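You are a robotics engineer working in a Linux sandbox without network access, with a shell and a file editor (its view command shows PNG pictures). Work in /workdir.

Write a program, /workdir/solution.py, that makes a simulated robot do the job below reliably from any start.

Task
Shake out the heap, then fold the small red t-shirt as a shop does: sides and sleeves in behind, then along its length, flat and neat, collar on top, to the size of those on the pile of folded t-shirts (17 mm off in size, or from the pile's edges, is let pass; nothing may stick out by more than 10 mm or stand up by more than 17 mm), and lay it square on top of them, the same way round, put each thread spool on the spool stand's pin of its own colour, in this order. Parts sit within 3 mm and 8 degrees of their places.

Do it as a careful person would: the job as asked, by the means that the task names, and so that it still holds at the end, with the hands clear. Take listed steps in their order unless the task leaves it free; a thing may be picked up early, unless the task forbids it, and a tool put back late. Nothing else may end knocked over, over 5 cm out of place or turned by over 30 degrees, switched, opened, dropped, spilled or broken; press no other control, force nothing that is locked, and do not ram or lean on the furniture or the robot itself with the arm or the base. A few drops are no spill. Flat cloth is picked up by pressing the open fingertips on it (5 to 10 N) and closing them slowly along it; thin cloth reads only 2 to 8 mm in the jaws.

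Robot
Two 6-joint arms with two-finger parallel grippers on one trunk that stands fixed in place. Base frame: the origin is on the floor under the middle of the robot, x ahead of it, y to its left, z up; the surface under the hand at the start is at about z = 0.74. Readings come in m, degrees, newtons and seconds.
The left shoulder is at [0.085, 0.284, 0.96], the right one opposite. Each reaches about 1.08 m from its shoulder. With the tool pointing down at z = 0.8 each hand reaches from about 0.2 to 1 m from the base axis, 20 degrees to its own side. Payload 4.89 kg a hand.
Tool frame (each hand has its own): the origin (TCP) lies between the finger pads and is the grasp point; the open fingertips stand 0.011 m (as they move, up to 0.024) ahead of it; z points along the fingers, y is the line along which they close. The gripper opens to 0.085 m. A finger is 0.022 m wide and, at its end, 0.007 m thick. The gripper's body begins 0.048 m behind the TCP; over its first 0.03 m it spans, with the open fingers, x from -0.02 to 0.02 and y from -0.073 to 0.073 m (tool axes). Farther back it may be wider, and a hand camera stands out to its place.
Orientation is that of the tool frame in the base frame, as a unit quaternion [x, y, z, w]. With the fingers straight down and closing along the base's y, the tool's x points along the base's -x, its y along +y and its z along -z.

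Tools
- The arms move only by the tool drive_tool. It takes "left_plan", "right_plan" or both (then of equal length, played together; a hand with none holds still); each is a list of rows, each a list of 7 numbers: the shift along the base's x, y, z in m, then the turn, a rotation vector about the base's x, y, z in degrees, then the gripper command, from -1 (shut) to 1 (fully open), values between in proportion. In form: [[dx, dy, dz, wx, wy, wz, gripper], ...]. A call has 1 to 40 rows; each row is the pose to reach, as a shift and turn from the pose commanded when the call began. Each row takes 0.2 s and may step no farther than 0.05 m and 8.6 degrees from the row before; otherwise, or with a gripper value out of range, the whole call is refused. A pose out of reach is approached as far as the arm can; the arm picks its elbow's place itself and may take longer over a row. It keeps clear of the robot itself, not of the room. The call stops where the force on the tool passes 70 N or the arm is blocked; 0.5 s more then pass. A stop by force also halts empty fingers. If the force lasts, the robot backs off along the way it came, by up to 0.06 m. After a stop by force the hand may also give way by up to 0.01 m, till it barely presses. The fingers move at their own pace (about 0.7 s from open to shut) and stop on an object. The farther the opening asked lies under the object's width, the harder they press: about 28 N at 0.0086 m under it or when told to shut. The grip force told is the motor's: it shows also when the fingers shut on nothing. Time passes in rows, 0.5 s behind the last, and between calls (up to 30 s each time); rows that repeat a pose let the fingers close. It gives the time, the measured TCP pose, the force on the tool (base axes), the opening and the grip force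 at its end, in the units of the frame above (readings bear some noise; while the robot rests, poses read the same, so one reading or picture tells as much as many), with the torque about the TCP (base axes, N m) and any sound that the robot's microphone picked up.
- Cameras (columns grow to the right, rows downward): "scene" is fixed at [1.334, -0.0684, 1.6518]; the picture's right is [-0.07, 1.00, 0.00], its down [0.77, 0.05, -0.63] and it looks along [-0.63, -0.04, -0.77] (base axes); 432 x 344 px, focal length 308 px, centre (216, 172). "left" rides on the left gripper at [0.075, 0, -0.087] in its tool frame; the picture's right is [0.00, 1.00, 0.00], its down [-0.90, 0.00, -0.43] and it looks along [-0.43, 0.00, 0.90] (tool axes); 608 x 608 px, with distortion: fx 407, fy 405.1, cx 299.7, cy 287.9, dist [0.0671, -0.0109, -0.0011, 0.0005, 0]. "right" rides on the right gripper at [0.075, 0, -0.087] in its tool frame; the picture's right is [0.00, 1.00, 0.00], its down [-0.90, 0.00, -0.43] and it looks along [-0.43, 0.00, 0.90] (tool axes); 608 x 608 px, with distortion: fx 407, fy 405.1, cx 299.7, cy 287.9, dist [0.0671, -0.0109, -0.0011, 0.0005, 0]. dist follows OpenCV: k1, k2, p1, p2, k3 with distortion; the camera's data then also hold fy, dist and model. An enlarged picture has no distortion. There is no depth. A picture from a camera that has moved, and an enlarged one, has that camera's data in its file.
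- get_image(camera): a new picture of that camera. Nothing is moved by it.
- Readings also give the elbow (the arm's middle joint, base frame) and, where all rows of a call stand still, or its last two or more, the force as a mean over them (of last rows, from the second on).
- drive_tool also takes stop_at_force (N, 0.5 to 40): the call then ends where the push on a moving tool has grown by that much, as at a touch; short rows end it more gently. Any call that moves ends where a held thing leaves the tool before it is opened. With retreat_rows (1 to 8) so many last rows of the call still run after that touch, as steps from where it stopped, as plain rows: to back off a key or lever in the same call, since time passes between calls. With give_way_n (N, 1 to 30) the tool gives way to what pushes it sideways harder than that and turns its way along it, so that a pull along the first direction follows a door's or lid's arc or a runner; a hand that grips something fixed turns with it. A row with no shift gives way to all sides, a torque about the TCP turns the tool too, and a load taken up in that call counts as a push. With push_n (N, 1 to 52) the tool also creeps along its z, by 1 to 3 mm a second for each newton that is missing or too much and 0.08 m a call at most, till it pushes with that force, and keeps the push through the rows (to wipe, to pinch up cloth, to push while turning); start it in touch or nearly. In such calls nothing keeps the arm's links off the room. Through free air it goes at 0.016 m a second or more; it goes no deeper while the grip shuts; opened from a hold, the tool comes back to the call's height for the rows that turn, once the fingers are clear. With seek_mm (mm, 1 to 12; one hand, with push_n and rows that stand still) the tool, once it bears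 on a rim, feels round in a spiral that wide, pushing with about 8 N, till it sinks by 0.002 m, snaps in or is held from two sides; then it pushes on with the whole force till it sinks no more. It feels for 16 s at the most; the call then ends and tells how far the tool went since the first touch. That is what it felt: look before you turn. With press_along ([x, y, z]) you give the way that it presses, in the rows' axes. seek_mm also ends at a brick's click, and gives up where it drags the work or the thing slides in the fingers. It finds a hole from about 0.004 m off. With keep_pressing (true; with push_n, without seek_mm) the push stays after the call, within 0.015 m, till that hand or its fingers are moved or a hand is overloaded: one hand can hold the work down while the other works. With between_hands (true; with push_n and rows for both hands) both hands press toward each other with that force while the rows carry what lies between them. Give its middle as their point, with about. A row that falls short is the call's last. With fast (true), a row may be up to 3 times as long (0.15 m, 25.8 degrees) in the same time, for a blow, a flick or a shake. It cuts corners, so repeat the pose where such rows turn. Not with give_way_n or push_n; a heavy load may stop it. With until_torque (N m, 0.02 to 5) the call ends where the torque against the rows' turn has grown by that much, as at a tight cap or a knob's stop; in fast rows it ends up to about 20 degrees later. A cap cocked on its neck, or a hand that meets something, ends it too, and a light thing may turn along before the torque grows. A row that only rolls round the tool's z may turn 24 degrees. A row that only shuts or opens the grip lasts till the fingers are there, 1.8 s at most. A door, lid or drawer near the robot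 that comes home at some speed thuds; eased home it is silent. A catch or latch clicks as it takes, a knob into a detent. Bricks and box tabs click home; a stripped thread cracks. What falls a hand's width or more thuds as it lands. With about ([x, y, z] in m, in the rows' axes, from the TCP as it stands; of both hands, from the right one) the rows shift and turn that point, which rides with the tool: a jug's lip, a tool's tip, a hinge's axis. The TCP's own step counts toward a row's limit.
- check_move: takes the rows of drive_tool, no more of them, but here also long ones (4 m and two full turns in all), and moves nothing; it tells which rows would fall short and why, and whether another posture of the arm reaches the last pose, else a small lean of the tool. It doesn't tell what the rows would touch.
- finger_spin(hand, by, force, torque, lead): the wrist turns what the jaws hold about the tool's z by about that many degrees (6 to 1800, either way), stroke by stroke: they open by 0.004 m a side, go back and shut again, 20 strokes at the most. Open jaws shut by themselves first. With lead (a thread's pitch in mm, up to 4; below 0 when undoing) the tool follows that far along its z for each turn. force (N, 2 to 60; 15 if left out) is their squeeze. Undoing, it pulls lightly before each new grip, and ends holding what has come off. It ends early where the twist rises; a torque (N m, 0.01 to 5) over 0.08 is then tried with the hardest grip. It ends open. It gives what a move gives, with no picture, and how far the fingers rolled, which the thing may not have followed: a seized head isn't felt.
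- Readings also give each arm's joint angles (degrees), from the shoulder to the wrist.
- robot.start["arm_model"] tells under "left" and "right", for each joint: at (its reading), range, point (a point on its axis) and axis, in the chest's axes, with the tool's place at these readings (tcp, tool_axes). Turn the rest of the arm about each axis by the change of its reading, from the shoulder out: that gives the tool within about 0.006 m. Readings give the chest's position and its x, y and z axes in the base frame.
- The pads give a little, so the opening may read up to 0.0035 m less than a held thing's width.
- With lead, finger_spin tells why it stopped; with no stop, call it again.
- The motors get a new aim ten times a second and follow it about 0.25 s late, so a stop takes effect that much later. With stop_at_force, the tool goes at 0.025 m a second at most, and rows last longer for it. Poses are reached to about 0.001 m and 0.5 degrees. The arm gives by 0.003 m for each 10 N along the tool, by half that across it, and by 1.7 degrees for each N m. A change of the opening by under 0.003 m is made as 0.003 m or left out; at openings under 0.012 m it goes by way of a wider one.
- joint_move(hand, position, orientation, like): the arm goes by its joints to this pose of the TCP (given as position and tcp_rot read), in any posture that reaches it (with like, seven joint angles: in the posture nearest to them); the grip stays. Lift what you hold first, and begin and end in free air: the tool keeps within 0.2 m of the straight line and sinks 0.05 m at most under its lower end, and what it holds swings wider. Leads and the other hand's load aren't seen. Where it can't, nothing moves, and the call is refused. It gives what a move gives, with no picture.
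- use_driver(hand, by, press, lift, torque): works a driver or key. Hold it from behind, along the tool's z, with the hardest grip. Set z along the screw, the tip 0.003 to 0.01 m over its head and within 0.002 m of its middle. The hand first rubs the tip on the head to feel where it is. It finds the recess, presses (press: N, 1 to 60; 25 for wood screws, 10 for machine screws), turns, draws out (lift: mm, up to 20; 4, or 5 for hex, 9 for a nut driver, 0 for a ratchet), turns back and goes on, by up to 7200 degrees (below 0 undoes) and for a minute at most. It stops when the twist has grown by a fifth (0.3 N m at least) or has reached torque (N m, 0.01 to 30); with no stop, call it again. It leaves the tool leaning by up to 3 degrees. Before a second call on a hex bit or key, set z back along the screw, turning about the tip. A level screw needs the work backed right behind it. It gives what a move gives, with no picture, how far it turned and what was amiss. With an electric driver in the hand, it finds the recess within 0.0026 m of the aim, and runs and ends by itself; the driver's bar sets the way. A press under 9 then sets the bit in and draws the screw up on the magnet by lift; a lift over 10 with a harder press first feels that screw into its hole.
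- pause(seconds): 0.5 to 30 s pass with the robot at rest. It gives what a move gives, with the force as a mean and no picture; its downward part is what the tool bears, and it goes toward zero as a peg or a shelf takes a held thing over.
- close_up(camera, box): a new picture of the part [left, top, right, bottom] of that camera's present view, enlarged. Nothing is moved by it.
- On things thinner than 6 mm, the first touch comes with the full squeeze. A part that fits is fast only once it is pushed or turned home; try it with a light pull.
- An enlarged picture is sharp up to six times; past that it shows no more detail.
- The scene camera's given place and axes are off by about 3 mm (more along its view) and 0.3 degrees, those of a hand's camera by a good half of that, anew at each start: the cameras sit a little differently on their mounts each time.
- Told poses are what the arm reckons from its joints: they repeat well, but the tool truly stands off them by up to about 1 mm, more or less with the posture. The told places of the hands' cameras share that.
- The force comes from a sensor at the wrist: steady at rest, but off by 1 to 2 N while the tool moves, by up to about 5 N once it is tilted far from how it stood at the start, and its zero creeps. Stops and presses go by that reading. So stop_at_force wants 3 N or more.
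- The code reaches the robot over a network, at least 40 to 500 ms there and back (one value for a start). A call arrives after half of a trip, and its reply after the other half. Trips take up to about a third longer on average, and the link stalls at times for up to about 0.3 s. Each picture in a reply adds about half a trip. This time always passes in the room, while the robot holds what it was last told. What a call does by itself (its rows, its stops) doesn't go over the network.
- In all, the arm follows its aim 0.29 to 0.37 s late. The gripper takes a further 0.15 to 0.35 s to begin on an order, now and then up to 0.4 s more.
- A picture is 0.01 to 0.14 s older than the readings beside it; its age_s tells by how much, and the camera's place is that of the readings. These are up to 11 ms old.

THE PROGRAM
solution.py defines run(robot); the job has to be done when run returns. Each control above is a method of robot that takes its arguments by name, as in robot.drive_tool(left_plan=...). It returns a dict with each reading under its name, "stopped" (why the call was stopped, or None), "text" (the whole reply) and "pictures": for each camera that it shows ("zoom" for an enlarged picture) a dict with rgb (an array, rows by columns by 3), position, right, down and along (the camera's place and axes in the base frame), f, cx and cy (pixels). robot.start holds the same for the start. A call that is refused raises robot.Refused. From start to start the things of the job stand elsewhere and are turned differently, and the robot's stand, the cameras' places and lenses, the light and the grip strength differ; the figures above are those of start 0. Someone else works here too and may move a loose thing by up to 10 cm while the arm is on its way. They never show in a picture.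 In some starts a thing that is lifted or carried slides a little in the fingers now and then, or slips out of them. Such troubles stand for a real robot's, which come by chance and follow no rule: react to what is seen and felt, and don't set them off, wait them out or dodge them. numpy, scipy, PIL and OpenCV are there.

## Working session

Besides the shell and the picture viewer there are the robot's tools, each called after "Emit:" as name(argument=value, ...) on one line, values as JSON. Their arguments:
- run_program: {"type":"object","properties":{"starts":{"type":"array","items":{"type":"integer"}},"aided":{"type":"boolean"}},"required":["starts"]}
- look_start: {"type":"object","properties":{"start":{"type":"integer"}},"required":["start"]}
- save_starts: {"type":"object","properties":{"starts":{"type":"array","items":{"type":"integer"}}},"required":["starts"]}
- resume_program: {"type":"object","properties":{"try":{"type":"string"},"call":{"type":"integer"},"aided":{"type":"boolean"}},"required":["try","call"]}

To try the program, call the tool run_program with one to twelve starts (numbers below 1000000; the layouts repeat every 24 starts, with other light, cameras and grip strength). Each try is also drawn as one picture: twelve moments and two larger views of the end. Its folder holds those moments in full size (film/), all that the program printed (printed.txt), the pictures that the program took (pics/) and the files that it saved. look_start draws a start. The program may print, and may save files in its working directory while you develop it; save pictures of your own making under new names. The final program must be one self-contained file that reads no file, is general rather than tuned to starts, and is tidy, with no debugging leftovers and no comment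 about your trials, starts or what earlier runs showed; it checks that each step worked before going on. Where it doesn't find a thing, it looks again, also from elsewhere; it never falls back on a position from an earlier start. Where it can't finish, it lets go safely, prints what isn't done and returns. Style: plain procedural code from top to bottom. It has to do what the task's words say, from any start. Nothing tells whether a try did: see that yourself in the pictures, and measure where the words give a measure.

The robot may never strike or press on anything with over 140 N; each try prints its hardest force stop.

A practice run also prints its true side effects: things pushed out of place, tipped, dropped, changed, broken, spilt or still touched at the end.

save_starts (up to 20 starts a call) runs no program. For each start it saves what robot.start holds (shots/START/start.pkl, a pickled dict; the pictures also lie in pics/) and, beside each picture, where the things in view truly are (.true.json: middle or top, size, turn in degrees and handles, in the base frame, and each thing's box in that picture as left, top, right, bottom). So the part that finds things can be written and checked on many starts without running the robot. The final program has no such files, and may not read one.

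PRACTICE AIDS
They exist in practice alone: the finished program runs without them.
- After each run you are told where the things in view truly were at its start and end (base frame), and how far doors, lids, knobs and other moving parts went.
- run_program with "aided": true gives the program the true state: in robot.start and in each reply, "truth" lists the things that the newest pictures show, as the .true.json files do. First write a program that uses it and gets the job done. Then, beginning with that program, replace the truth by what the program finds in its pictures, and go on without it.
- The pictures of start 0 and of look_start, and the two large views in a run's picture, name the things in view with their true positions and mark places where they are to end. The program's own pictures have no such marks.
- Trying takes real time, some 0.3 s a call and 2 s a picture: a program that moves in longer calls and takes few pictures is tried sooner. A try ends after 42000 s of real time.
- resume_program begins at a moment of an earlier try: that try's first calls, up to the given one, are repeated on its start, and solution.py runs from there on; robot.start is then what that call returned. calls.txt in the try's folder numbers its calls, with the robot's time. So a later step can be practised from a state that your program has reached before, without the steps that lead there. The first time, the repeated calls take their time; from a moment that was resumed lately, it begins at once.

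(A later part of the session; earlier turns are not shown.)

View /workdir/view/m.png

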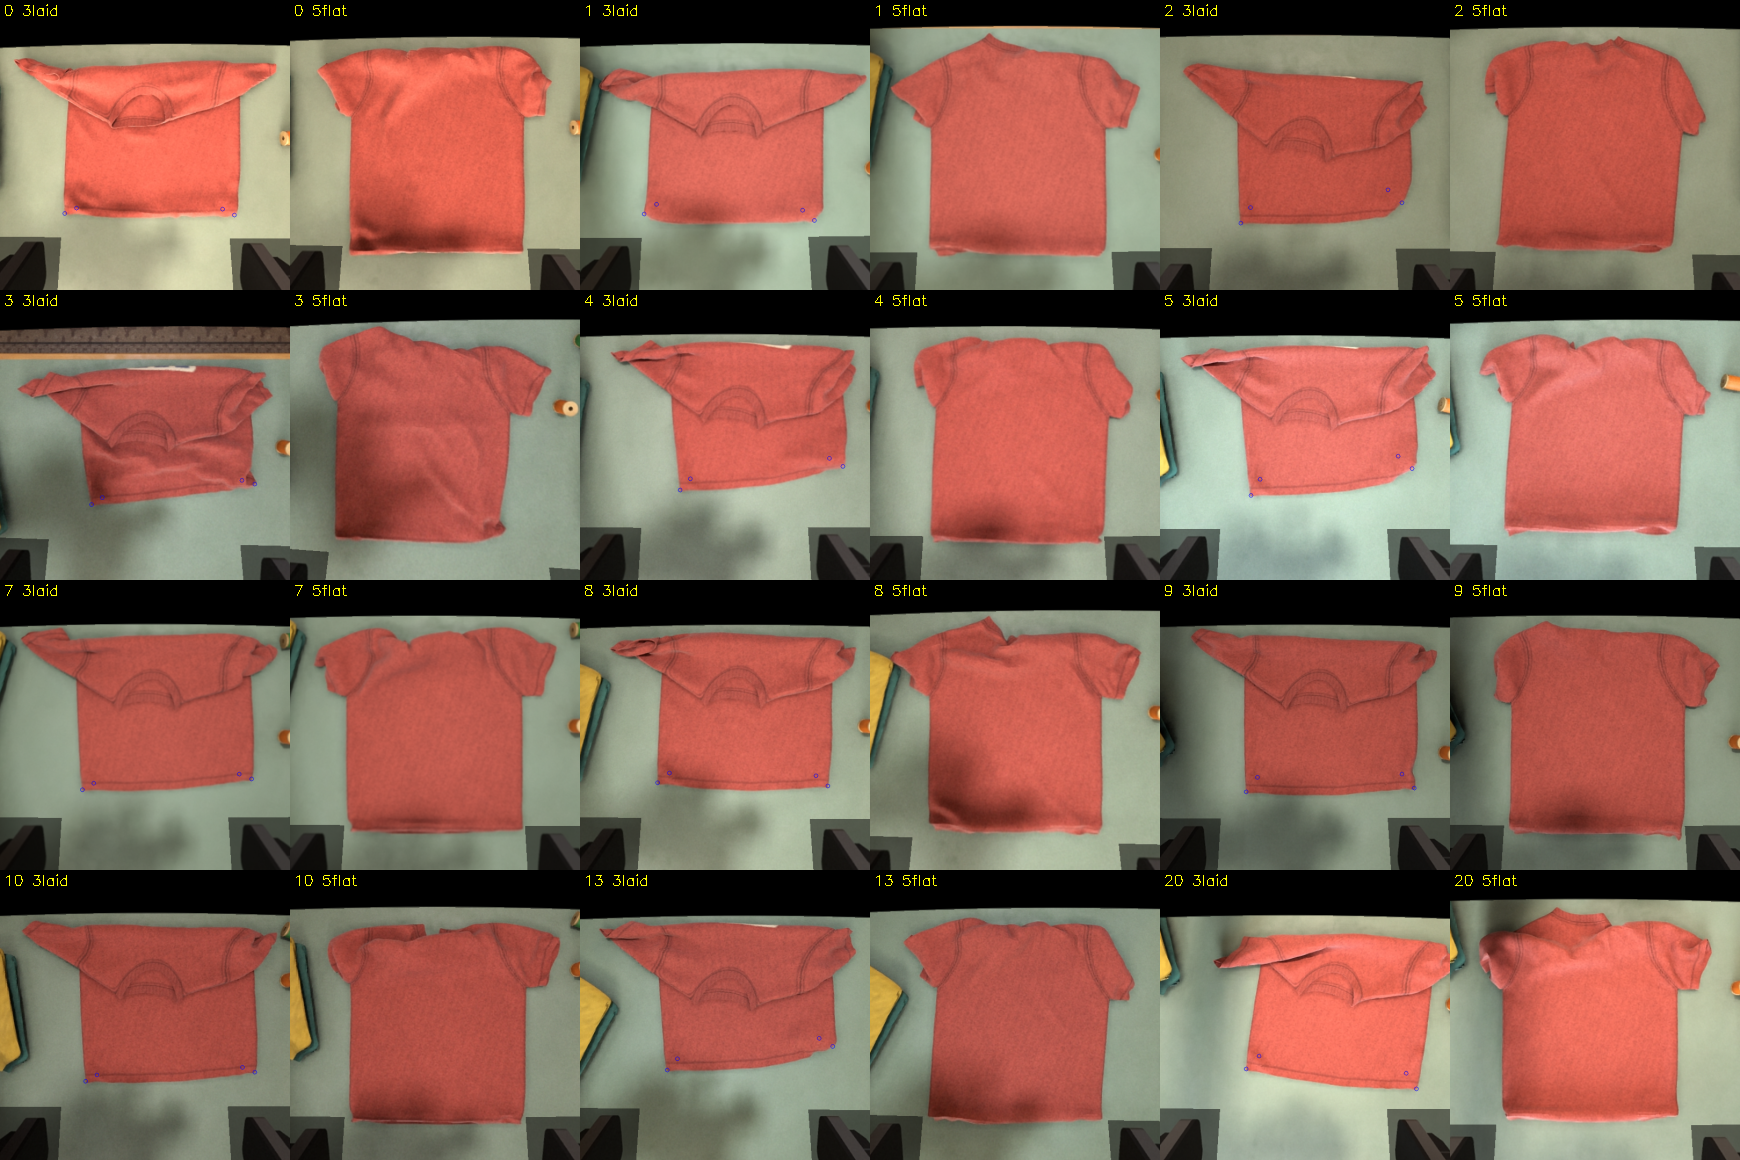

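```bash
cd /workdir; ls; ls dev runs; wc -l dev/*.py; cat dev/p0.py
```

```text
dev
pics
runs
shots
solution.py
start0
view
dev:
base.py
cam.py
e1.py
e2.py
e3.py
fake.py
grid.py
harness.py
mont.py
p0.py
p1.py
sheet.py
t1.py
t2.py
t3.py

runs:
002_start1
004_start5
005_start0
005_start13
005_start5
006_start0
006_start1
006_start10
006_start13
006_start2
006_start20
006_start3
006_start4
006_start5
006_start7
006_start8
006_start9
  147 dev/base.py
   26 dev/cam.py
   26 dev/e1.py
   57 dev/e2.py
  123 dev/e3.py
   55 dev/fake.py
   20 dev/grid.py
   84 dev/harness.py
   14 dev/mont.py
  250 dev/p0.py
  158 dev/p1.py
   10 dev/sheet.py
   14 dev/t1.py
   18 dev/t2.py
   13 dev/t3.py
 1015 total
"""Shake out, fold and stack the red t-shirt, then put the thread spools on their pins."""
import cv2
import numpy as np
from scipy.spatial.transform import Rotation

HANDS = ("left", "right")
SIDE = {"left": 1, "right": -1}
TABLE = 0.74
LAYER = 0.004  # thickness of one layer of cloth
OPEN = 0.085
CAMERA = np.array([0.075, 0.0, -0.087])  # place of a hand's camera in the tool frame

robot = None
aim = {}  # hand -> commanded pose: x, y, z, yaw, lean along x, lean along y, opening
base = {}  # hand -> foot of the arm
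reading = {}  # the newest reply


class Stuck(Exception):
    """A step could not be done."""


# ---------------------------------------------------------------- poses and reach

def unit(v):
    v = np.asarray(v, float)
    return v / max(np.linalg.norm(v), 1e-9)


def along(degrees):
    return np.array([np.cos(np.radians(degrees)), np.sin(np.radians(degrees))])


def bearing(v):
    return float(np.degrees(np.arctan2(v[1], v[0])))


def wrap(degrees, period=360):
    return (degrees + period / 2) % period - period / 2


def pose(xy, z, yaw=0.0, lean=(0.0, 0.0), width=OPEN):
    """Fingers down, turned by yaw, their tips swung by lean (degrees towards x and y)."""
    return np.array([xy[0], xy[1], z, yaw, lean[0], lean[1], width], float)


def moved(p, dx=0.0, dy=0.0, dz=0.0, width=None):
    p = p + np.array([dx, dy, dz, 0, 0, 0, 0])
    if width is not None:
        p[6] = width
    return p


def rotation(p):
    lean = Rotation.from_rotvec([p[5], -p[4], 0], degrees=True)
    return lean * Rotation.from_euler("z", p[3], degrees=True) * Rotation.from_quat([0, 1, 0, 0])


def fingers(p):
    return rotation(p).apply([0, 0, 1])


def tip_length(width):
    """How far the fingertips stand ahead of the TCP at this opening."""
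    return 0.024 - 0.05715 + np.sqrt(0.05715 ** 2 - (width / 2 - 0.0055) ** 2)


def tips_at(xy, z, yaw=0.0, lean=(0.0, 0.0), width=0.0):
    """The pose with the lowest edge of the fingertips at height z over xy."""
    p = pose(xy, z + 0.011 * np.sin(np.radians(np.hypot(*lean))), yaw, lean, width)
    p[:3] -= fingers(p) * tip_length(width)
    return p


def measured(hand):
    """The pose that the hand reports, with its yaw counted on from the commanded one."""
    turn = Rotation.from_quat(reading[hand + "_tcp_rot"])
    z = turn.apply([0, 0, 1])
    lean = unit(z[:2]) * np.degrees(np.arccos(np.clip(-z[2], -1, 1)))
    place = reading[hand + "_position"]
    p = pose(place, place[2], 0, lean, reading[hand + "_width"])
    upright = Rotation.from_rotvec([-lean[1], lean[0], 0], degrees=True) * turn
    before = aim[hand][3] if hand in aim else 0.0
    p[3] = before + wrap(bearing(-upright.apply([1, 0, 0])) - before)
    return p


def reachable(hand, p):
    """Whether the arm (elbow up, 0.425 and 0.392 m long) takes this pose with some room to spare."""
    z = fingers(p)
    wrist = p[:3] - 0.242 * z - base[hand]
    radius = np.hypot(*wrist[:2])
    if radius < 0.22:
        return False
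    heading = bearing(wrist) + SIDE[hand] * np.degrees(np.arcsin(0.134 / radius))
    across = np.append(along(heading + 90), 0)
    forearm_end = wrist - 0.1 * unit(np.cross(z, across)) + SIDE[hand] * 0.134 * across
    return 0.2 < np.linalg.norm(forearm_end) < 0.8 and abs(p[3] - heading) < 168


# ---------------------------------------------------------------- moving

def note(reply):
    reading.clear()
    reading.update(reply)
    return reply


def force(hand):
    return np.array(reading[hand + "_contact_force"], float)


def line(start, end, step=0.045, rows=1):
    """Rows from one pose to another; step is in metres a row."""
    turn = abs(end[3] - start[3]) + np.linalg.norm(end[4:6] - start[4:6])
    rows = max(rows, int(np.ceil(np.linalg.norm(end[:3] - start[:3]) / step)), int(np.ceil(turn / 8.2)))
    return [start + (end - start) * k / rows for k in range(1, rows + 1)]


def route(hand, poses, step=0.045):
    rows = []
    for p in poses:
        rows += line(rows[-1] if rows else aim[hand], p, step)
    return rows


def play(tracks, **options):
    """Play rows (hand -> list of poses) together. Tells whether they ran to their end."""
    count = max(len(rows) for rows in tracks.values())
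    for first in range(0, count, 40):
        plans = {}
        for hand, rows in tracks.items():
            rows = (list(rows) + [rows[-1]] * count)[first:min(first + 40, count)]
            back = rotation(aim[hand]).inv()
            plans[hand + "_plan"] = [
                [float(v) for v in (*(p[:3] - aim[hand][:3]), *(rotation(p) * back).as_rotvec(degrees=True),
                                    np.clip(2 * p[6] / OPEN - 1, -1, 1))] for p in rows]
            aim[hand] = rows[-1].copy()
        note(robot.drive_tool(**plans, **options))
        whole = not reading["stopped"]
        for hand in tracks:
            now = measured(hand)
            now[:3] -= 0.00045 * force(hand) * (np.linalg.norm(force(hand)) > 3)
            off = np.linalg.norm(now[:3] - aim[hand][:3])
            askew = np.degrees((rotation(now) * rotation(aim[hand]).inv()).magnitude())
            if off > 0.012 or askew > 4:
                whole = False
            if not whole or "push_n" in options or (off > 0.002 and np.linalg.norm(force(hand)) < 3):
                aim[hand][:3] = now[:3]
            if askew > 1 and not whole:
                aim[hand][3:6] = now[3:6]
        if not whole:
            return False
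    return True


def move(goals, step=0.045, rows=1, **options):
    """Move the hands (hand -> pose) in straight lines, arriving together."""
    rows = max(len(line(aim[hand], p, step, rows)) for hand, p in goals.items())
    return play({hand: line(aim[hand], p, step, rows) for hand, p in goals.items()}, **options)


# ---------------------------------------------------------------- seeing

def project(pic, points):
    """Pixels at which a picture shows these points."""
    d = np.asarray(points, float) - pic["position"]
    depth = np.maximum(d @ pic["along"], 1e-3)
    x, y = np.clip(d @ pic["right"] / depth, -1.5, 1.5), np.clip(d @ pic["down"] / depth, -1.5, 1.5)
    if pic.get("dist") is not None:
        k1, k2, p1, p2, k3 = pic["dist"]
        r2 = x * x + y * y
        k = 1 + r2 * (k1 + r2 * (k2 + r2 * k3))
        x, y = x * k + 2 * p1 * x * y + p2 * (r2 + 2 * x * x), y * k + p1 * (r2 + 2 * y * y) + 2 * p2 * x * y
    return np.stack([pic["cx"] + pic["f"] * x, pic["cy"] + pic.get("fy", pic["f"]) * y], -1)


def top_view(pic, centre, half, z=TABLE, res=0.001, hand=True):
    """The picture laid on the level plane at z. Rows run along x, columns along y."""
    origin = np.asarray(centre[:2], float) - half
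    steps = [np.arange(int(2 * h / res)) * res for h in np.broadcast_to(half, 2)]
    xy = np.stack(np.meshgrid(*steps, indexing="ij"), -1) + origin
    uv = project(pic, np.dstack([xy, np.full(xy.shape[:2], z)])).astype(np.float32)
    rows, columns = pic["rgb"].shape[:2]
    seen = (uv[..., 0] > 1) & (uv[..., 0] < columns - 2) & (uv[..., 1] > 1) & (uv[..., 1] < rows - 2)
    if hand:  # the open fingers hide the lower corners
        x, y = (uv[..., 0] - pic["cx"]) / pic["f"], (uv[..., 1] - pic["cy"]) / pic["f"]
        seen &= (y < 0.12) | ((np.abs(x) < 0.31) & (y < 0.6))
    rgb = cv2.remap(pic["rgb"], uv[..., 0], uv[..., 1], cv2.INTER_LINEAR)
    return {"rgb": rgb, "seen": seen, "xy": xy, "origin": origin, "res": res, "pic": pic}


def tints(rgb):
    """Redness, yellowness and brightness, the first two free of shading."""
    c = cv2.GaussianBlur(rgb.astype(np.float32), (0, 0), 0.8) + 6
    return np.log(c[..., 0] / c[..., 1]), np.log(c[..., 1] / c[..., 2]), c.max(-1)


def table_mask(view):
    red, yellow, bright = tints(view["rgb"])
    return (red > -0.3) & (red < 0.16) & (yellow > 0.02) & (yellow < 0.4) & (bright > 55) & view["seen"]


def red_mask(view):
    red, yellow, bright = tints(view["rgb"])
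    return (red > 0.28) & (yellow < 0.2 + 0.3 * red) & (bright > 45) & view["seen"]


def yellow_mask(view):
    red, yellow, bright = tints(view["rgb"])
    return (yellow > 0.48) & (red > 0.02) & (red < 0.1 + 0.4 * yellow) & (bright > 60) & view["seen"]


def disc(radius):
    return cv2.getStructuringElement(cv2.MORPH_ELLIPSE, (2 * int(radius) + 1,) * 2)


def largest(mask, view, neck=0.004):
    """The largest patch of a mask with its holes filled; bridges thinner than twice neck are cut."""
    mask = cv2.morphologyEx(mask.astype(np.uint8), cv2.MORPH_OPEN, disc(neck / view["res"]))
    contours = cv2.findContours(mask, cv2.RETR_EXTERNAL, cv2.CHAIN_APPROX_NONE)[0]
    patch = np.zeros_like(mask)
    if contours:
        cv2.drawContours(patch, [max(contours, key=cv2.contourArea)], 0, 1, -1)
    return patch > 0


def outline(mask, view):
    contour = max(cv2.findContours(mask.astype(np.uint8), cv2.RETR_EXTERNAL, cv2.CHAIN_APPROX_NONE)[0], key=len)
    return contour[:, 0, ::-1] * view["res"] + view["origin"]


def area(mask, view):
    return mask.sum() * view["res"] ** 2


def picture(camera):
    return robot.get_image(camera=camera)["pictures"][camera]


def viewing(hand, xy, height, yaw=0.0):
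    """A pose whose camera sees xy from that height, as nearly from above as the arm can."""
    outward = unit(np.asarray(xy[:2]) - base[hand][:2])
    for slant in sorted(range(-40, 60, 2), key=abs):
        p = pose(xy, TABLE + height, yaw, slant * outward - 12.5 * along(yaw))
        p[:2] -= outward * height * np.tan(np.radians(slant))
        p[:3] -= rotation(p).apply(CAMERA)
        if reachable(hand, p):
            return p
    raise Stuck("a place on the table is out of the cameras' reach")
```

```bash
cd /workdir; cat dev/p1.py; cat dev/harness.py; cat dev/e3.py
```

```text
# ---------------------------------------------------------------- the table and what is on it

def find_table():
    """Outline of the table top, and rough places of the heap and the pile, from the scene camera."""
    view = top_view(picture("scene"), (0.75, 0.0), np.array([0.65, 1.1]), TABLE, 0.004, hand=False)
    top = largest(table_mask(view), view, 0.012)
    if area(top, view) < 0.2:
        return None
    rows, columns = (np.flatnonzero(top.sum(axis) > share * top.sum(axis).max()) for axis, share in ((1, 0.3), (0, 0.25)))
    low, high = view["xy"][rows[0], columns[0]], view["xy"][rows[-1], columns[-1]]
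    inside = np.all((view["xy"] > low) & (view["xy"] < high), -1)
    heap = largest(red_mask(view) & inside, view, 0.016)
    pile = largest(yellow_mask(view) & inside, view, 0.03)
    if area(heap, view) < 0.004 or area(pile, view) < 0.015:
        return None
    eye = view["pic"]["position"]
    lowered = lambda xy, height: xy + (eye[:2] - xy) * height / (eye[2] - TABLE)
    return {"low": low, "high": high, "heap": lowered(view["xy"][heap].mean(0), 0.04),
            "pile": lowered(view["xy"][pile].mean(0), 0.04)}


def on_table(view, room):
    return (view["xy"][..., 0] > room["low"][0] - 0.005) & (view["xy"][..., 0] < room["low"][0] + 0.69) & \
           (view["xy"][..., 1] > room["low"][1] - 0.005)


def see_shirt(pic, centre, room):
    view = top_view(pic, centre, 0.36, TABLE + 0.003)
    mask = largest(red_mask(view) & on_table(view, room), view, 0.002)
    if area(mask, view) < 0.008:
        return None
    view["mask"] = mask
    view["edge"] = outline(mask, view)
    view["points"] = view["xy"][mask]
    view["whole"] = not (cv2.dilate(mask.astype(np.uint8), disc(4)).astype(bool) & ~view["seen"]).any()
    return view


def look_at_shirt(hand, centre, room, height):
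    """The shirt's outline from above; where it isn't seen whole, from a better place."""
    for _ in range(4):
        move({hand: viewing(hand, centre, height)})
        shirt = see_shirt(picture(hand), centre, room)
        if shirt and shirt["whole"]:
            return shirt
        if shirt:
            centre = (shirt["edge"].min(0) + shirt["edge"].max(0)) / 2
        height = min(height + 0.05, 0.56)
    if shirt:
        return shirt
    raise Stuck("the shirt is not to be seen")


def farthest_tips(shirt, inset):
    """Grip points at the two tips of the outline that lie farthest apart, the left one first."""
    hull = cv2.convexHull(shirt["edge"].astype(np.float32))[:, 0].astype(float)
    gaps = np.linalg.norm(hull[:, None] - hull[None], axis=-1)
    spots = []
    for tip in hull[list(np.unravel_index(gaps.argmax(), gaps.shape))]:
        near = shirt["points"][np.linalg.norm(shirt["points"] - tip, axis=1) < 0.04]
        spots.append(tip + inset * unit(near.mean(0) - tip))
    return sorted(spots, key=lambda spot: -spot[1])


# ---------------------------------------------------------------- handling cloth

def reaching(hand, xy, z, yaws, width=0.0):
    """Tips at xy, z with one of these yaws or near it, leaning about the closing line as the reach takes."""
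    for turn in sorted(range(-90, 91, 10), key=abs):
        for lean in sorted(range(-32, 51, 2), key=abs):
            for yaw in yaws:
                p = tips_at(xy, z, yaw + turn, -lean * along(yaw + turn), width)
                if reachable(hand, p) and reachable(hand, moved(p, dz=0.05)):
                    return p
    raise Stuck("the cloth lies out of the %s hand's reach" % hand)


def pinch(spots, shifts=None):
    """Press the fingertips on the cloth (hand -> pose) and shut them. Tells which hands hold cloth."""
    tracks = {}
    for hand, p in spots.items():
        tracks[hand] = route(hand, [moved(p, dz=0.05), moved(p, dz=0.012)]) + [moved(p, dz=0.004), p]
    play(tracks)
    tracks = {}
    for hand, p in spots.items():
        shut = moved(p, *(shifts or {}).get(hand, (0, 0)), width=0.0)
        shut[:3] -= fingers(p) * (tip_length(0.0) - tip_length(p[6]) + 0.001)
        tracks[hand] = line(aim[hand], shut, rows=V.get("close", 2))
    play(tracks)
    return [hand for hand in spots if reading[hand + "_width"] > 0.0015]


def in_reach(hand, xy, z, yaw, lean=(0.0, 0.0), width=0.0):
    """Tips at xy, z, swung outward as far as the reach takes."""
    outward = unit(np.asarray(xy) - base[hand][:2])
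    for extra in range(0, 60):
        p = tips_at(xy, z, yaw, np.asarray(lean) + extra * outward, width)
        if reachable(hand, p):
            return p
    return tips_at(xy, z, yaw, lean, width)


def tips(hand):
    return aim[hand][:3] + fingers(aim[hand]) * tip_length(aim[hand][6])


def stepped(hand, poses, start=None, longest=0.048):
    """The poses as rows, with rows put in between where a step is too long."""
    rows = []
    for p in poses:
        rows += line(rows[-1] if rows else aim[hand] if start is None else start, p, longest)
    return rows


def together(paths, longest=0.048, **options):
    """Play paths (hand -> equally many poses) so that the hands pass their poses at the same time."""
    tracks = {hand: [] for hand in paths}
    for poses in zip(*paths.values()):
        starts = [tracks[hand][-1] if tracks[hand] else aim[hand] for hand in paths]
        rows = max(len(line(a, b, longest)) for a, b in zip(starts, poses))
        for hand, a, b in zip(paths, starts, poses):
            tracks[hand] += line(a, b, longest, rows)
    return play(tracks, **options)


def letting_go(p, width=0.03, rise=0.07):
    return [moved(p, width=width), moved(p, dz=rise, width=width)]


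def abreast(x, y, z, gap, lean=0.0):
    """Poses of both hands side by side, closing along x."""
    return {hand: in_reach(hand, (x, y + SIDE[hand] * gap / 2), z, -90 * SIDE[hand], (lean, 0)) for hand in HANDS}


def both(poses):
    return {hand: [p[hand] for p in poses] for hand in HANDS}


def shake(x, y, z, gap):
    beats = [abreast(x + dx, y, z + dz, gap) for dx, dz in [(0.04, 0.04), (-0.04, -0.02)] * 2 + [(0.0, 0.0)]]
    together(both(beats), 0.14, fast=True)


def lay_out(start, end, y, length, gap):
    """Lower what hangs from both hands, drawing it along the table from x = start to end, and let go."""
    path = []
    for k in np.linspace(0, 1, 9):
        path.append(abreast(start + (end - start) * k, y, TABLE + 0.008 + length * (1 - k) * (1 + 0.3 * k), gap))
    paths = both(path)
    together({hand: p + [p[-1]] + letting_go(p[-1]) for hand, p in paths.items()})


def hem_corners(shirt):
    edge = shirt["edge"]
    far = edge[edge[:, 0] > edge[:, 0].max() - 0.1]
    return [far[(far @ np.array([1, SIDE[hand]])).argmax()] for hand in HANDS]


# ======================= development harness
import time as _time
V = {}
_B = {(705,290,994):0,(605,190,898):1,(505,390,798):2,(755,340,1033):3,(605,240,877):4,(505,390,797):5,(655,240,943):6,(505,290,772):7,(705,290,1026):8,(555,140,846):9,(605,340,926):10,(705,340,1000):11,(655,240,983):12,(655,390,929):13,(605,290,919):14,(705,290,1020):15,(705,290,1001):16,(505,390,778):17,(655,240,974):18,(655,240,946):19,(455,40,741):20,(655,340,980):21,(655,340,971):22,(505,390,815):23}


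class Spy:
    def __init__(s, r):
        s.r, s.start, s.Refused, s.n, s.truth = r, r.start, r.Refused, 0, r.start.get("truth")

    def __getattr__(s, name):
        def call(**kw):
            t0 = _time.time()
            out = getattr(s.r, name)(**kw)
            s.n += 1
            msg = "#%d %s t=%s real=%.0f" % (s.n, name, out.get("time_s"), _time.time() - t0)
            if name == "drive_tool":
                msg += " rows=%d" % len(kw.get("left_plan") or kw.get("right_plan"))
                for h in HANDS:
                    if h + "_plan" in kw:
                        msg += " %s%s w=%.4f F=%s" % (h[0], out[h + "_position"], out[h + "_width"], out[h + "_contact_force"])
                extra = [l for l in out["text"].split("\n") if not l.startswith(("left_", "right_", "chest", "time_s", "left joints", "right joints"))]
                msg += " " + " ".join(extra)[:300]
            else:
                msg += " " + str(kw)[:80]
            if name == "get_image" and out.get("truth"):
                s.truth = out["truth"]
                for x in out["truth"]:
                    if "red t-" in x["name"]:
                        msg += "\n   TRUTH own %s neck %s open %s top %s corners %s" % (x["own_corners"], x["neck"], x["lies_open"], x["top_z"], x["corners"])
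            print(msg, flush=True)
            return out
        return call


def layout(r):
    t = r.start.get("truth")
    if not t:
        return None
    try:
        b = [x for x in t if "board" in x["name"]][0]["centre"]
        c = [x for x in t if "red t-" in x["name"]][0]["centre"]
    except IndexError:
        return None
    return _B.get((round(b[0] * 1000), round(b[1] * 1000), round(c[0] * 1000)))


def true_shirt():
    return [x for x in robot.truth if "red t-" in x["name"]][0]


def peek(tag, centre, half=0.3):
    pic = robot.start["pictures"]["scene"]
    c = np.array(centre, float)
    uv = project(pic, c)
    r = half * pic["f"] / ((c - pic["position"]) @ pic["along"])
    box = [max(0, uv[0] - r), max(0, uv[1] - 0.8 * r), min(432, uv[0] + r), min(344, uv[1] + 0.8 * r)]
    try:
        z = robot.close_up(camera="scene", box=[int(b) for b in box])["pictures"]["zoom"]
        cv2.imwrite("k_%s.png" % tag, z["rgb"][..., ::-1])
    except robot.Refused as e:
        print("peek refused", e)


def keep(tag, view, marks=()):
    im = view["rgb"].copy()
    im[~view["seen"]] //= 2
    for m in marks:
        q = (np.asarray(m[:2]) - view["origin"]) / view["res"]
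        cv2.circle(im, (int(q[1]), int(q[0])), 4, (0, 0, 255), 1)
    cv2.imwrite("k_%s.png" % tag, im[..., ::-1])


def setup(r):
    global robot
    robot = Spy(r)
    note(r.start)
    for hand in HANDS:
        aim[hand] = measured(hand)
        if aim[hand][6] < 0.013:
            aim[hand][6] = 0.0
        base[hand] = np.array(r.start["chest position"]) + np.array([0.06, 0.42 * SIDE[hand], 0])


def fold_arc(start, line_y, extra=0.009, top=0.85):
    d = start[1] - line_y
    s = np.sign(d)
    out = []
    for t in np.linspace(0, np.pi, 7)[1:]:
        p = start.copy()
        p[1] = line_y + d * np.cos(t) + s * extra * t / np.pi
        p[2] += 0.002 + top * abs(d) * np.sin(t) + 0.014 * t / np.pi
        out.append(p)
    return out


def run(r):
    setup(r)
    L = layout(r)
    order = [0, 1, 2, 3, 4, 5, 7, 8, 9, 10, 13, 20]
    k = order.index(L)
    V.update(inset=[0.010, 0.018, 0.026][k % 3], close=[1, 2, 4, 2][k // 3], full=k % 2 == 0, same=L in (2, 5, 7),
             corner=[(0.03, 0.012), (0.024, 0.014), (0.024, 0.019), (0.024, 0.008)][k % 4])
    print("layout", L, V)
    b = [x for x in r.start["truth"] if "board" in x["name"]][0]["centre"]
    near, yc = b[0] - 0.225, b[1] - 0.355 - 0.035
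    cx = max(near + 0.03, 0.36)
    room = find_table()
    move({"left": pose((0.45, max(yc + 0.42, 0.25)), 1.05)})
    shirt = look_at_shirt("right", room["heap"], room, 0.40)
    a, bb = farthest_tips(shirt, 0.018)
    keep("0heap", shirt, [a, bb])
    yaw = bearing(a - base["right"][:2])
    p = reaching("right", a, TABLE + 0.002, [yaw], 0.035)
    move({"right": moved(p, dz=0.14)})
    print("held", pinch({"right": p}))
    goal = np.array([min(near + 0.40, 0.85), yc + 0.10])
    mid = np.array([a[0] - 0.02, a[1] + 0.18])
    path = [moved(aim["right"], dz=0.015), in_reach("right", mid, TABLE + 0.02, yaw), in_reach("right", goal, TABLE + 0.01, yaw)]
    together({"right": path + [path[-1]] + letting_go(path[-1], rise=0.12)})
    shirt = look_at_shirt("right", goal + [0.04, -0.11], room, 0.40)
    a, bb = farthest_tips(shirt, 0.018)
    keep("1dragged", shirt, [a, bb])
    spots = {"left": reaching("left", a, TABLE + 0.002, [bearing(bb - a)], 0.035), "right": reaching("right", bb, TABLE + 0.002, [bearing(a - bb)], 0.035)}
    move({h: moved(p, dz=0.14) for h, p in spots.items()})
    print("held", pinch(spots))
    x = min(cx + 0.3, 0.8)
    together({h: [moved(aim[h], dz=0.04), p] for h, p in abreast(x, yc, TABLE + 0.35, 0.36).items()})
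    move(abreast(x, yc, TABLE + 0.35, 0.47), step=0.01, stop_at_force=3.5)
    gap = tips("left")[1] - tips("right")[1] - 0.012
    print("gap", gap)
    shake(x, yc, TABLE + 0.35, gap)
    peek("2hang", (x, yc, 0.95))
    lay_out(cx + 0.34, cx + 0.03, yc, 0.29, gap)
    move({"left": pose((0.45, max(yc + 0.42, 0.25)), 1.05), "right": viewing("right", (cx + 0.17, yc), 0.48)})
    shirt = look_at_shirt("right", (cx + 0.17, yc), room, 0.48)
    a, bb = hem_corners(shirt)
    print("hem", a, bb, np.linalg.norm(a - bb))
    v = unit(a - bb)
    u = np.array([v[1], -v[0]])
    pa, pb = a - 0.022 * v - V["inset"] * u, bb + 0.022 * v - V["inset"] * u
    keep("3laid", shirt, [a, bb, pa, pb])
    spots = {"left": reaching("left", pa, TABLE + 0.001, [bearing(-v)], 0.035), "right": reaching("right", pb, TABLE + 0.001, [bearing(v)], 0.035)}
    move({h: moved(p, dz=0.1) for h, p in spots.items()})
    print("held", pinch(spots))
    gap = np.linalg.norm(pa - pb) + 0.003
    if V["full"]:
        together(both([abreast(cx + 0.2, yc, TABLE + 0.2, gap), abreast(cx + 0.05, yc, TABLE + 0.42, gap)]))
        shake(cx + 0.05, yc, TABLE + 0.42, gap)
        peek("4hang", (cx, yc, 0.95))
        lay_out(cx - 0.02, cx + 0.37, yc, 0.37, gap)
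    else:
        together(both([abreast(cx + 0.2, yc, TABLE + 0.2, gap), abreast(cx + 0.03, yc, TABLE + 0.39, gap)]))
        peek("4hang", (cx, yc, 0.95))
        lay_out(cx + 0.0, cx + 0.37, yc, 0.355, gap)
    move({"left": pose((0.45, max(yc + 0.42, 0.25)), 1.05), "right": viewing("right", (cx + 0.19, yc), 0.52)})
    shirt = look_at_shirt("right", (cx + 0.19, yc), room, 0.52)
    keep("5flat", shirt)
    t = true_shirt()
    own = np.array(t["own_corners"])[:, :2]
    ym = own[:2, 1].mean()
    hem = {"left": own[0], "right": own[1]}
    cuff = {"left": own[3], "right": own[2]}
    w, inset = V["corner"]

    def fold(jobs, stagger):
        spots, shifts, lines = {}, {}, {}
        for hand, (xy, s, w) in jobs.items():
            spots[hand] = reaching(hand, xy, TABLE + 0.001, [0], w)
            shifts[hand] = (0, -s * (w / 2 - 0.003))
            lines[hand] = ym + s * 0.090
        move({h: moved(p, dz=0.1) for h, p in spots.items()})
        print("held", pinch(spots, shifts))
        arcs = {h: fold_arc(aim[h], lines[h]) for h in jobs}
        if stagger:
            for h in jobs:
                together({h: arcs[h]})
                peek("%s_%d" % (h, robot.n), (cx + 0.19, yc, 0.75))
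                rel = letting_go(arcs[h][-1], 0.024)
                together({h: rel + [moved(rel[-1], dy=SIDE[h] * 0.15, dz=0.03)]})
        else:
            together(arcs)
            peek("both_%d" % robot.n, (cx + 0.19, yc, 0.75))
            together({h: letting_go(arcs[h][-1], 0.024) for h in jobs})

    def see(tag):
        move({"left": pose((0.45, max(yc + 0.42, 0.25)), 1.05)})
        keep(tag, look_at_shirt("right", (cx + 0.19, yc), room, 0.5))

    if V["same"]:
        for own_hand, other in (("left", "right"), ("right", "left")):
            s = SIDE[own_hand]
            fold({own_hand: (hem[own_hand] + [-0.016, -s * inset], s, w), other: (cuff[own_hand] + [0.008, -s * 0.022], s, 0.03)}, False)
            move({h: moved(aim[h], dy=SIDE[h] * 0.15, dz=0.1) for h in HANDS})
            see("6side" if s > 0 else "7side")
    else:
        fold({h: (cuff[h] + [0.008, -SIDE[h] * 0.022], SIDE[h], 0.03) for h in HANDS}, True)
        see("6side")
        t = true_shirt()
        own = np.array(t["own_corners"])[:, :2]
        ym = own[:2, 1].mean()
        hem = {"left": own[0], "right": own[1]}
        fold({h: (hem[h] + [-0.016, -SIDE[h] * inset], SIDE[h], w) for h in HANDS}, True)
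        see("7side")
    peek("8end", (cx + 0.19, yc, 0.75))
```

```bash
cd /workdir; cat dev/grid.py; cat dev/fake.py; python3 dev/grid.py 006 4hang 4 400; ls runs/006_start0
```

```text
import sys,glob,cv2,numpy as np,re
# grid.py run tag cols size [crop]
run,tags,cols,size=sys.argv[1],sys.argv[2].split(','),int(sys.argv[3]),int(sys.argv[4])
crop=float(sys.argv[5]) if len(sys.argv)>5 else 1
only=sys.argv[6].split(',') if len(sys.argv)>6 else None
ims=[]
for d in sorted(glob.glob(f'runs/{run}_*'),key=lambda d:int(re.findall(r'\d+',d)[-1])):
    s=re.findall(r'\d+',d)[-1]
    if only and s not in only: continue
    for t in tags:
        fs=sorted(glob.glob(f'{d}/k_{t}.png')) or [None]
        for f in fs:
            c=np.zeros((size,size,3),np.uint8); hh=1
            if f:
                im=cv2.imread(f); h,w=im.shape[:2]
                if h==w and crop<1: m=int(h*(1-crop)/2); im=im[m:h-m,m:w-m]; h,w=im.shape[:2]
                k=size/max(h,w); im=cv2.resize(im,(int(w*k),int(h*k)),interpolation=cv2.INTER_AREA); c[:im.shape[0],:im.shape[1]]=im; hh=im.shape[0]
            cv2.putText(c,s+' '+(f.split('k_')[-1][:-4] if f else t),(3,15),0,0.5,(0,255,255),1); ims.append((c,hh))
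while len(ims)%cols: ims.append((np.zeros((size,size,3),np.uint8),1))
cv2.imwrite('view/m.png',np.vstack([np.hstack([x[0][:max(y[1] for y in ims[i:i+cols])] for x in ims[i:i+cols]]) for i in range(0,len(ims),cols)]))
"""Dry run of solution.py against a kinematic stub, to catch slips before a slow try."""
import sys,pickle,json,os,numpy as np,cv2
from scipy.spatial.transform import Rotation as R
class Refused(Exception): pass
class Fake:
    Refused=Refused
    def __init__(s,n):
        s.start=pickle.load(open(f'/workdir/shots/{n}/start.pkl','rb'))
        s.truth=json.load(open(f'/workdir/shots/{n}/pics/000_scene.true.json'))['things']
        s.start['truth']=s.truth
        s.st={k:v for k,v in s.start.items() if k not in('pictures','arm_model')}
        s.poly=None
    def drive_tool(s,**kw):
        lim=(0.15,25.8) if kw.get('fast') else (0.05,8.6)
        for h in('left','right'):
            pl=kw.get(h+'_plan')
            if not pl: continue
            json.dumps(pl); assert 1<=len(pl)<=40
            prev=np.zeros(7)
            for i,row in enumerate(np.array(pl)):
                if np.linalg.norm(row[:3]-prev[:3])>lim[0]+1e-9 or np.degrees((R.from_rotvec(row[3:6],degrees=True)*R.from_rotvec(prev[3:6],degrees=True).inv()).magnitude())>lim[1]: raise Refused(f'row {i} too long {row-prev}')
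                prev=row
            s.st[h+'_position']=list(np.round(np.array(s.st[h+'_position'])+prev[:3],4))
            s.st[h+'_tcp_rot']=list((R.from_rotvec(prev[3:6],degrees=True)*R.from_quat(s.st[h+'_tcp_rot'])).as_quat())
            s.st[h+'_width']=max(0.0035,(prev[6]+1)*0.0425)
        s.st['time_s']=round(s.st['time_s']+0.2*len(kw.get('left_plan') or kw.get('right_plan'))+0.7,1)
        return dict(s.st,pictures={})
    def pause(s,**kw): return dict(s.st,pictures={})
    def close_up(s,**kw): return dict(s.st,pictures={'zoom':s.start['pictures']['scene']})
    def get_image(s,camera):
        if camera=='scene': return dict(s.st,pictures=s.start['pictures'])
        p=dict(s.start['pictures'][camera]); r=R.from_quat(s.st[camera+'_tcp_rot'])
        p['position']=np.array(s.st[camera+'_position'])+r.apply([0.075,0,-0.087]); p['right']=r.apply([0,1,0]); p['down']=r.apply([-0.903,0,-0.43]); p['along']=r.apply([-0.43,0,0.903])
        im=np.zeros((608,608,3),np.uint8)+np.array([150,170,150],np.uint8)
        b=[x for x in s.truth if 'board' in x['name']][0]['centre']; near,yc=b[0]-0.225,b[1]-0.39; cx=max(near+0.03,0.36)
        sh=[x for x in s.truth if 'red t-' in x['name']][0]
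        s.k=getattr(s,'k',0)+1
        if s.k==1: P=np.array(sh['corners'])[:,:2]
        elif s.k==2: P=np.array([[0,0.02],[0.05,-0.02],[0.1,-0.24],[0,-0.2]])+[min(near+0.4,0.85),yc+0.1]
        else:
            H=np.array([[0.015,0],[0,0.055],[0.035,0.15],[0.1,0.235],[0.17,0.19],[0.16,0.147],[0.38,0.147]]); P=np.vstack([H,H[::-1]*[1,-1]])+[cx-(0.06 if s.k==3 else 0),yc]
            sh['own_corners']=[[cx+.38,yc+.147,.74],[cx+.38,yc-.147,.74],[cx+.1,yc-.235,.74],[cx+.1,yc+.235,.74]]
        sys.path.insert(0,'/workdir/dev'); from cam import project
        cv2.fillPoly(im,[project(p,np.c_[P,np.full(len(P),0.743)]).astype(np.int32)],(190,80,70))
        p['rgb']=im
        return dict(s.st,pictures={camera:p})
if __name__=='__main__':
    import io,contextlib,traceback
    src=open('/workdir/solution.py').read(); os.makedirs('/tmp/fake',exist_ok=True); os.chdir('/tmp/fake')
    for n in map(int,sys.argv[1:]):
        g={}; exec(compile(src,'/workdir/solution.py','exec'),g); f=Fake(n); buf=io.StringIO()
        try:
            with contextlib.redirect_stdout(buf): g['run'](f)
            print(n,'ok',f.st['time_s'],buf.getvalue().strip().split('\n')[-1][:100])
        except Exception: print(n,buf.getvalue()[-150:]); traceback.print_exc(limit=-3)
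calls.txt
film
film.png
k_0heap.png
k_1dragged.png
k_2hang.png
k_3laid.png
k_4hang.png
k_5flat.png
k_6side.png
k_7side.png
k_8end.png
k_left_35.png
k_left_49.png
k_right_38.png
k_right_52.png
pics
printed.txt
solution.py
```

View /workdir/view/m.png

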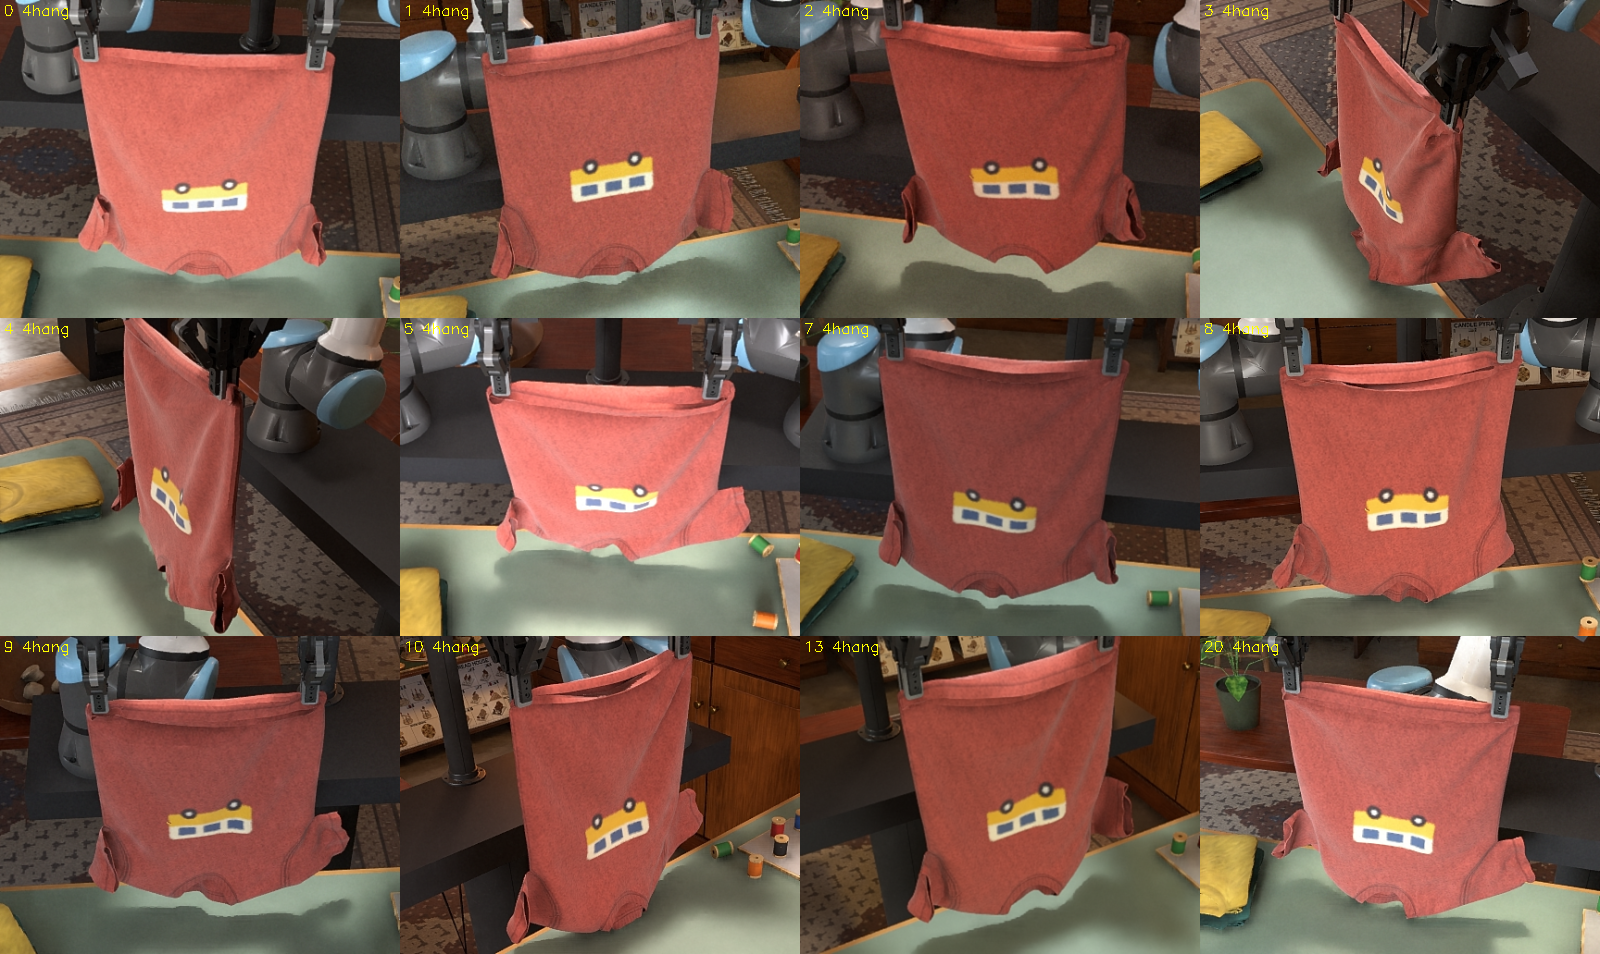

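```bash
cd /workdir; python3 dev/grid.py 006 5flat,6side,7side,8end 8 240 0.75; cp view/m.png view/m1.png; python3 dev/grid.py 006 2hang,3laid 6 300 0.8; cp view/m.png view/m2.png
```

```text
(no output)
```

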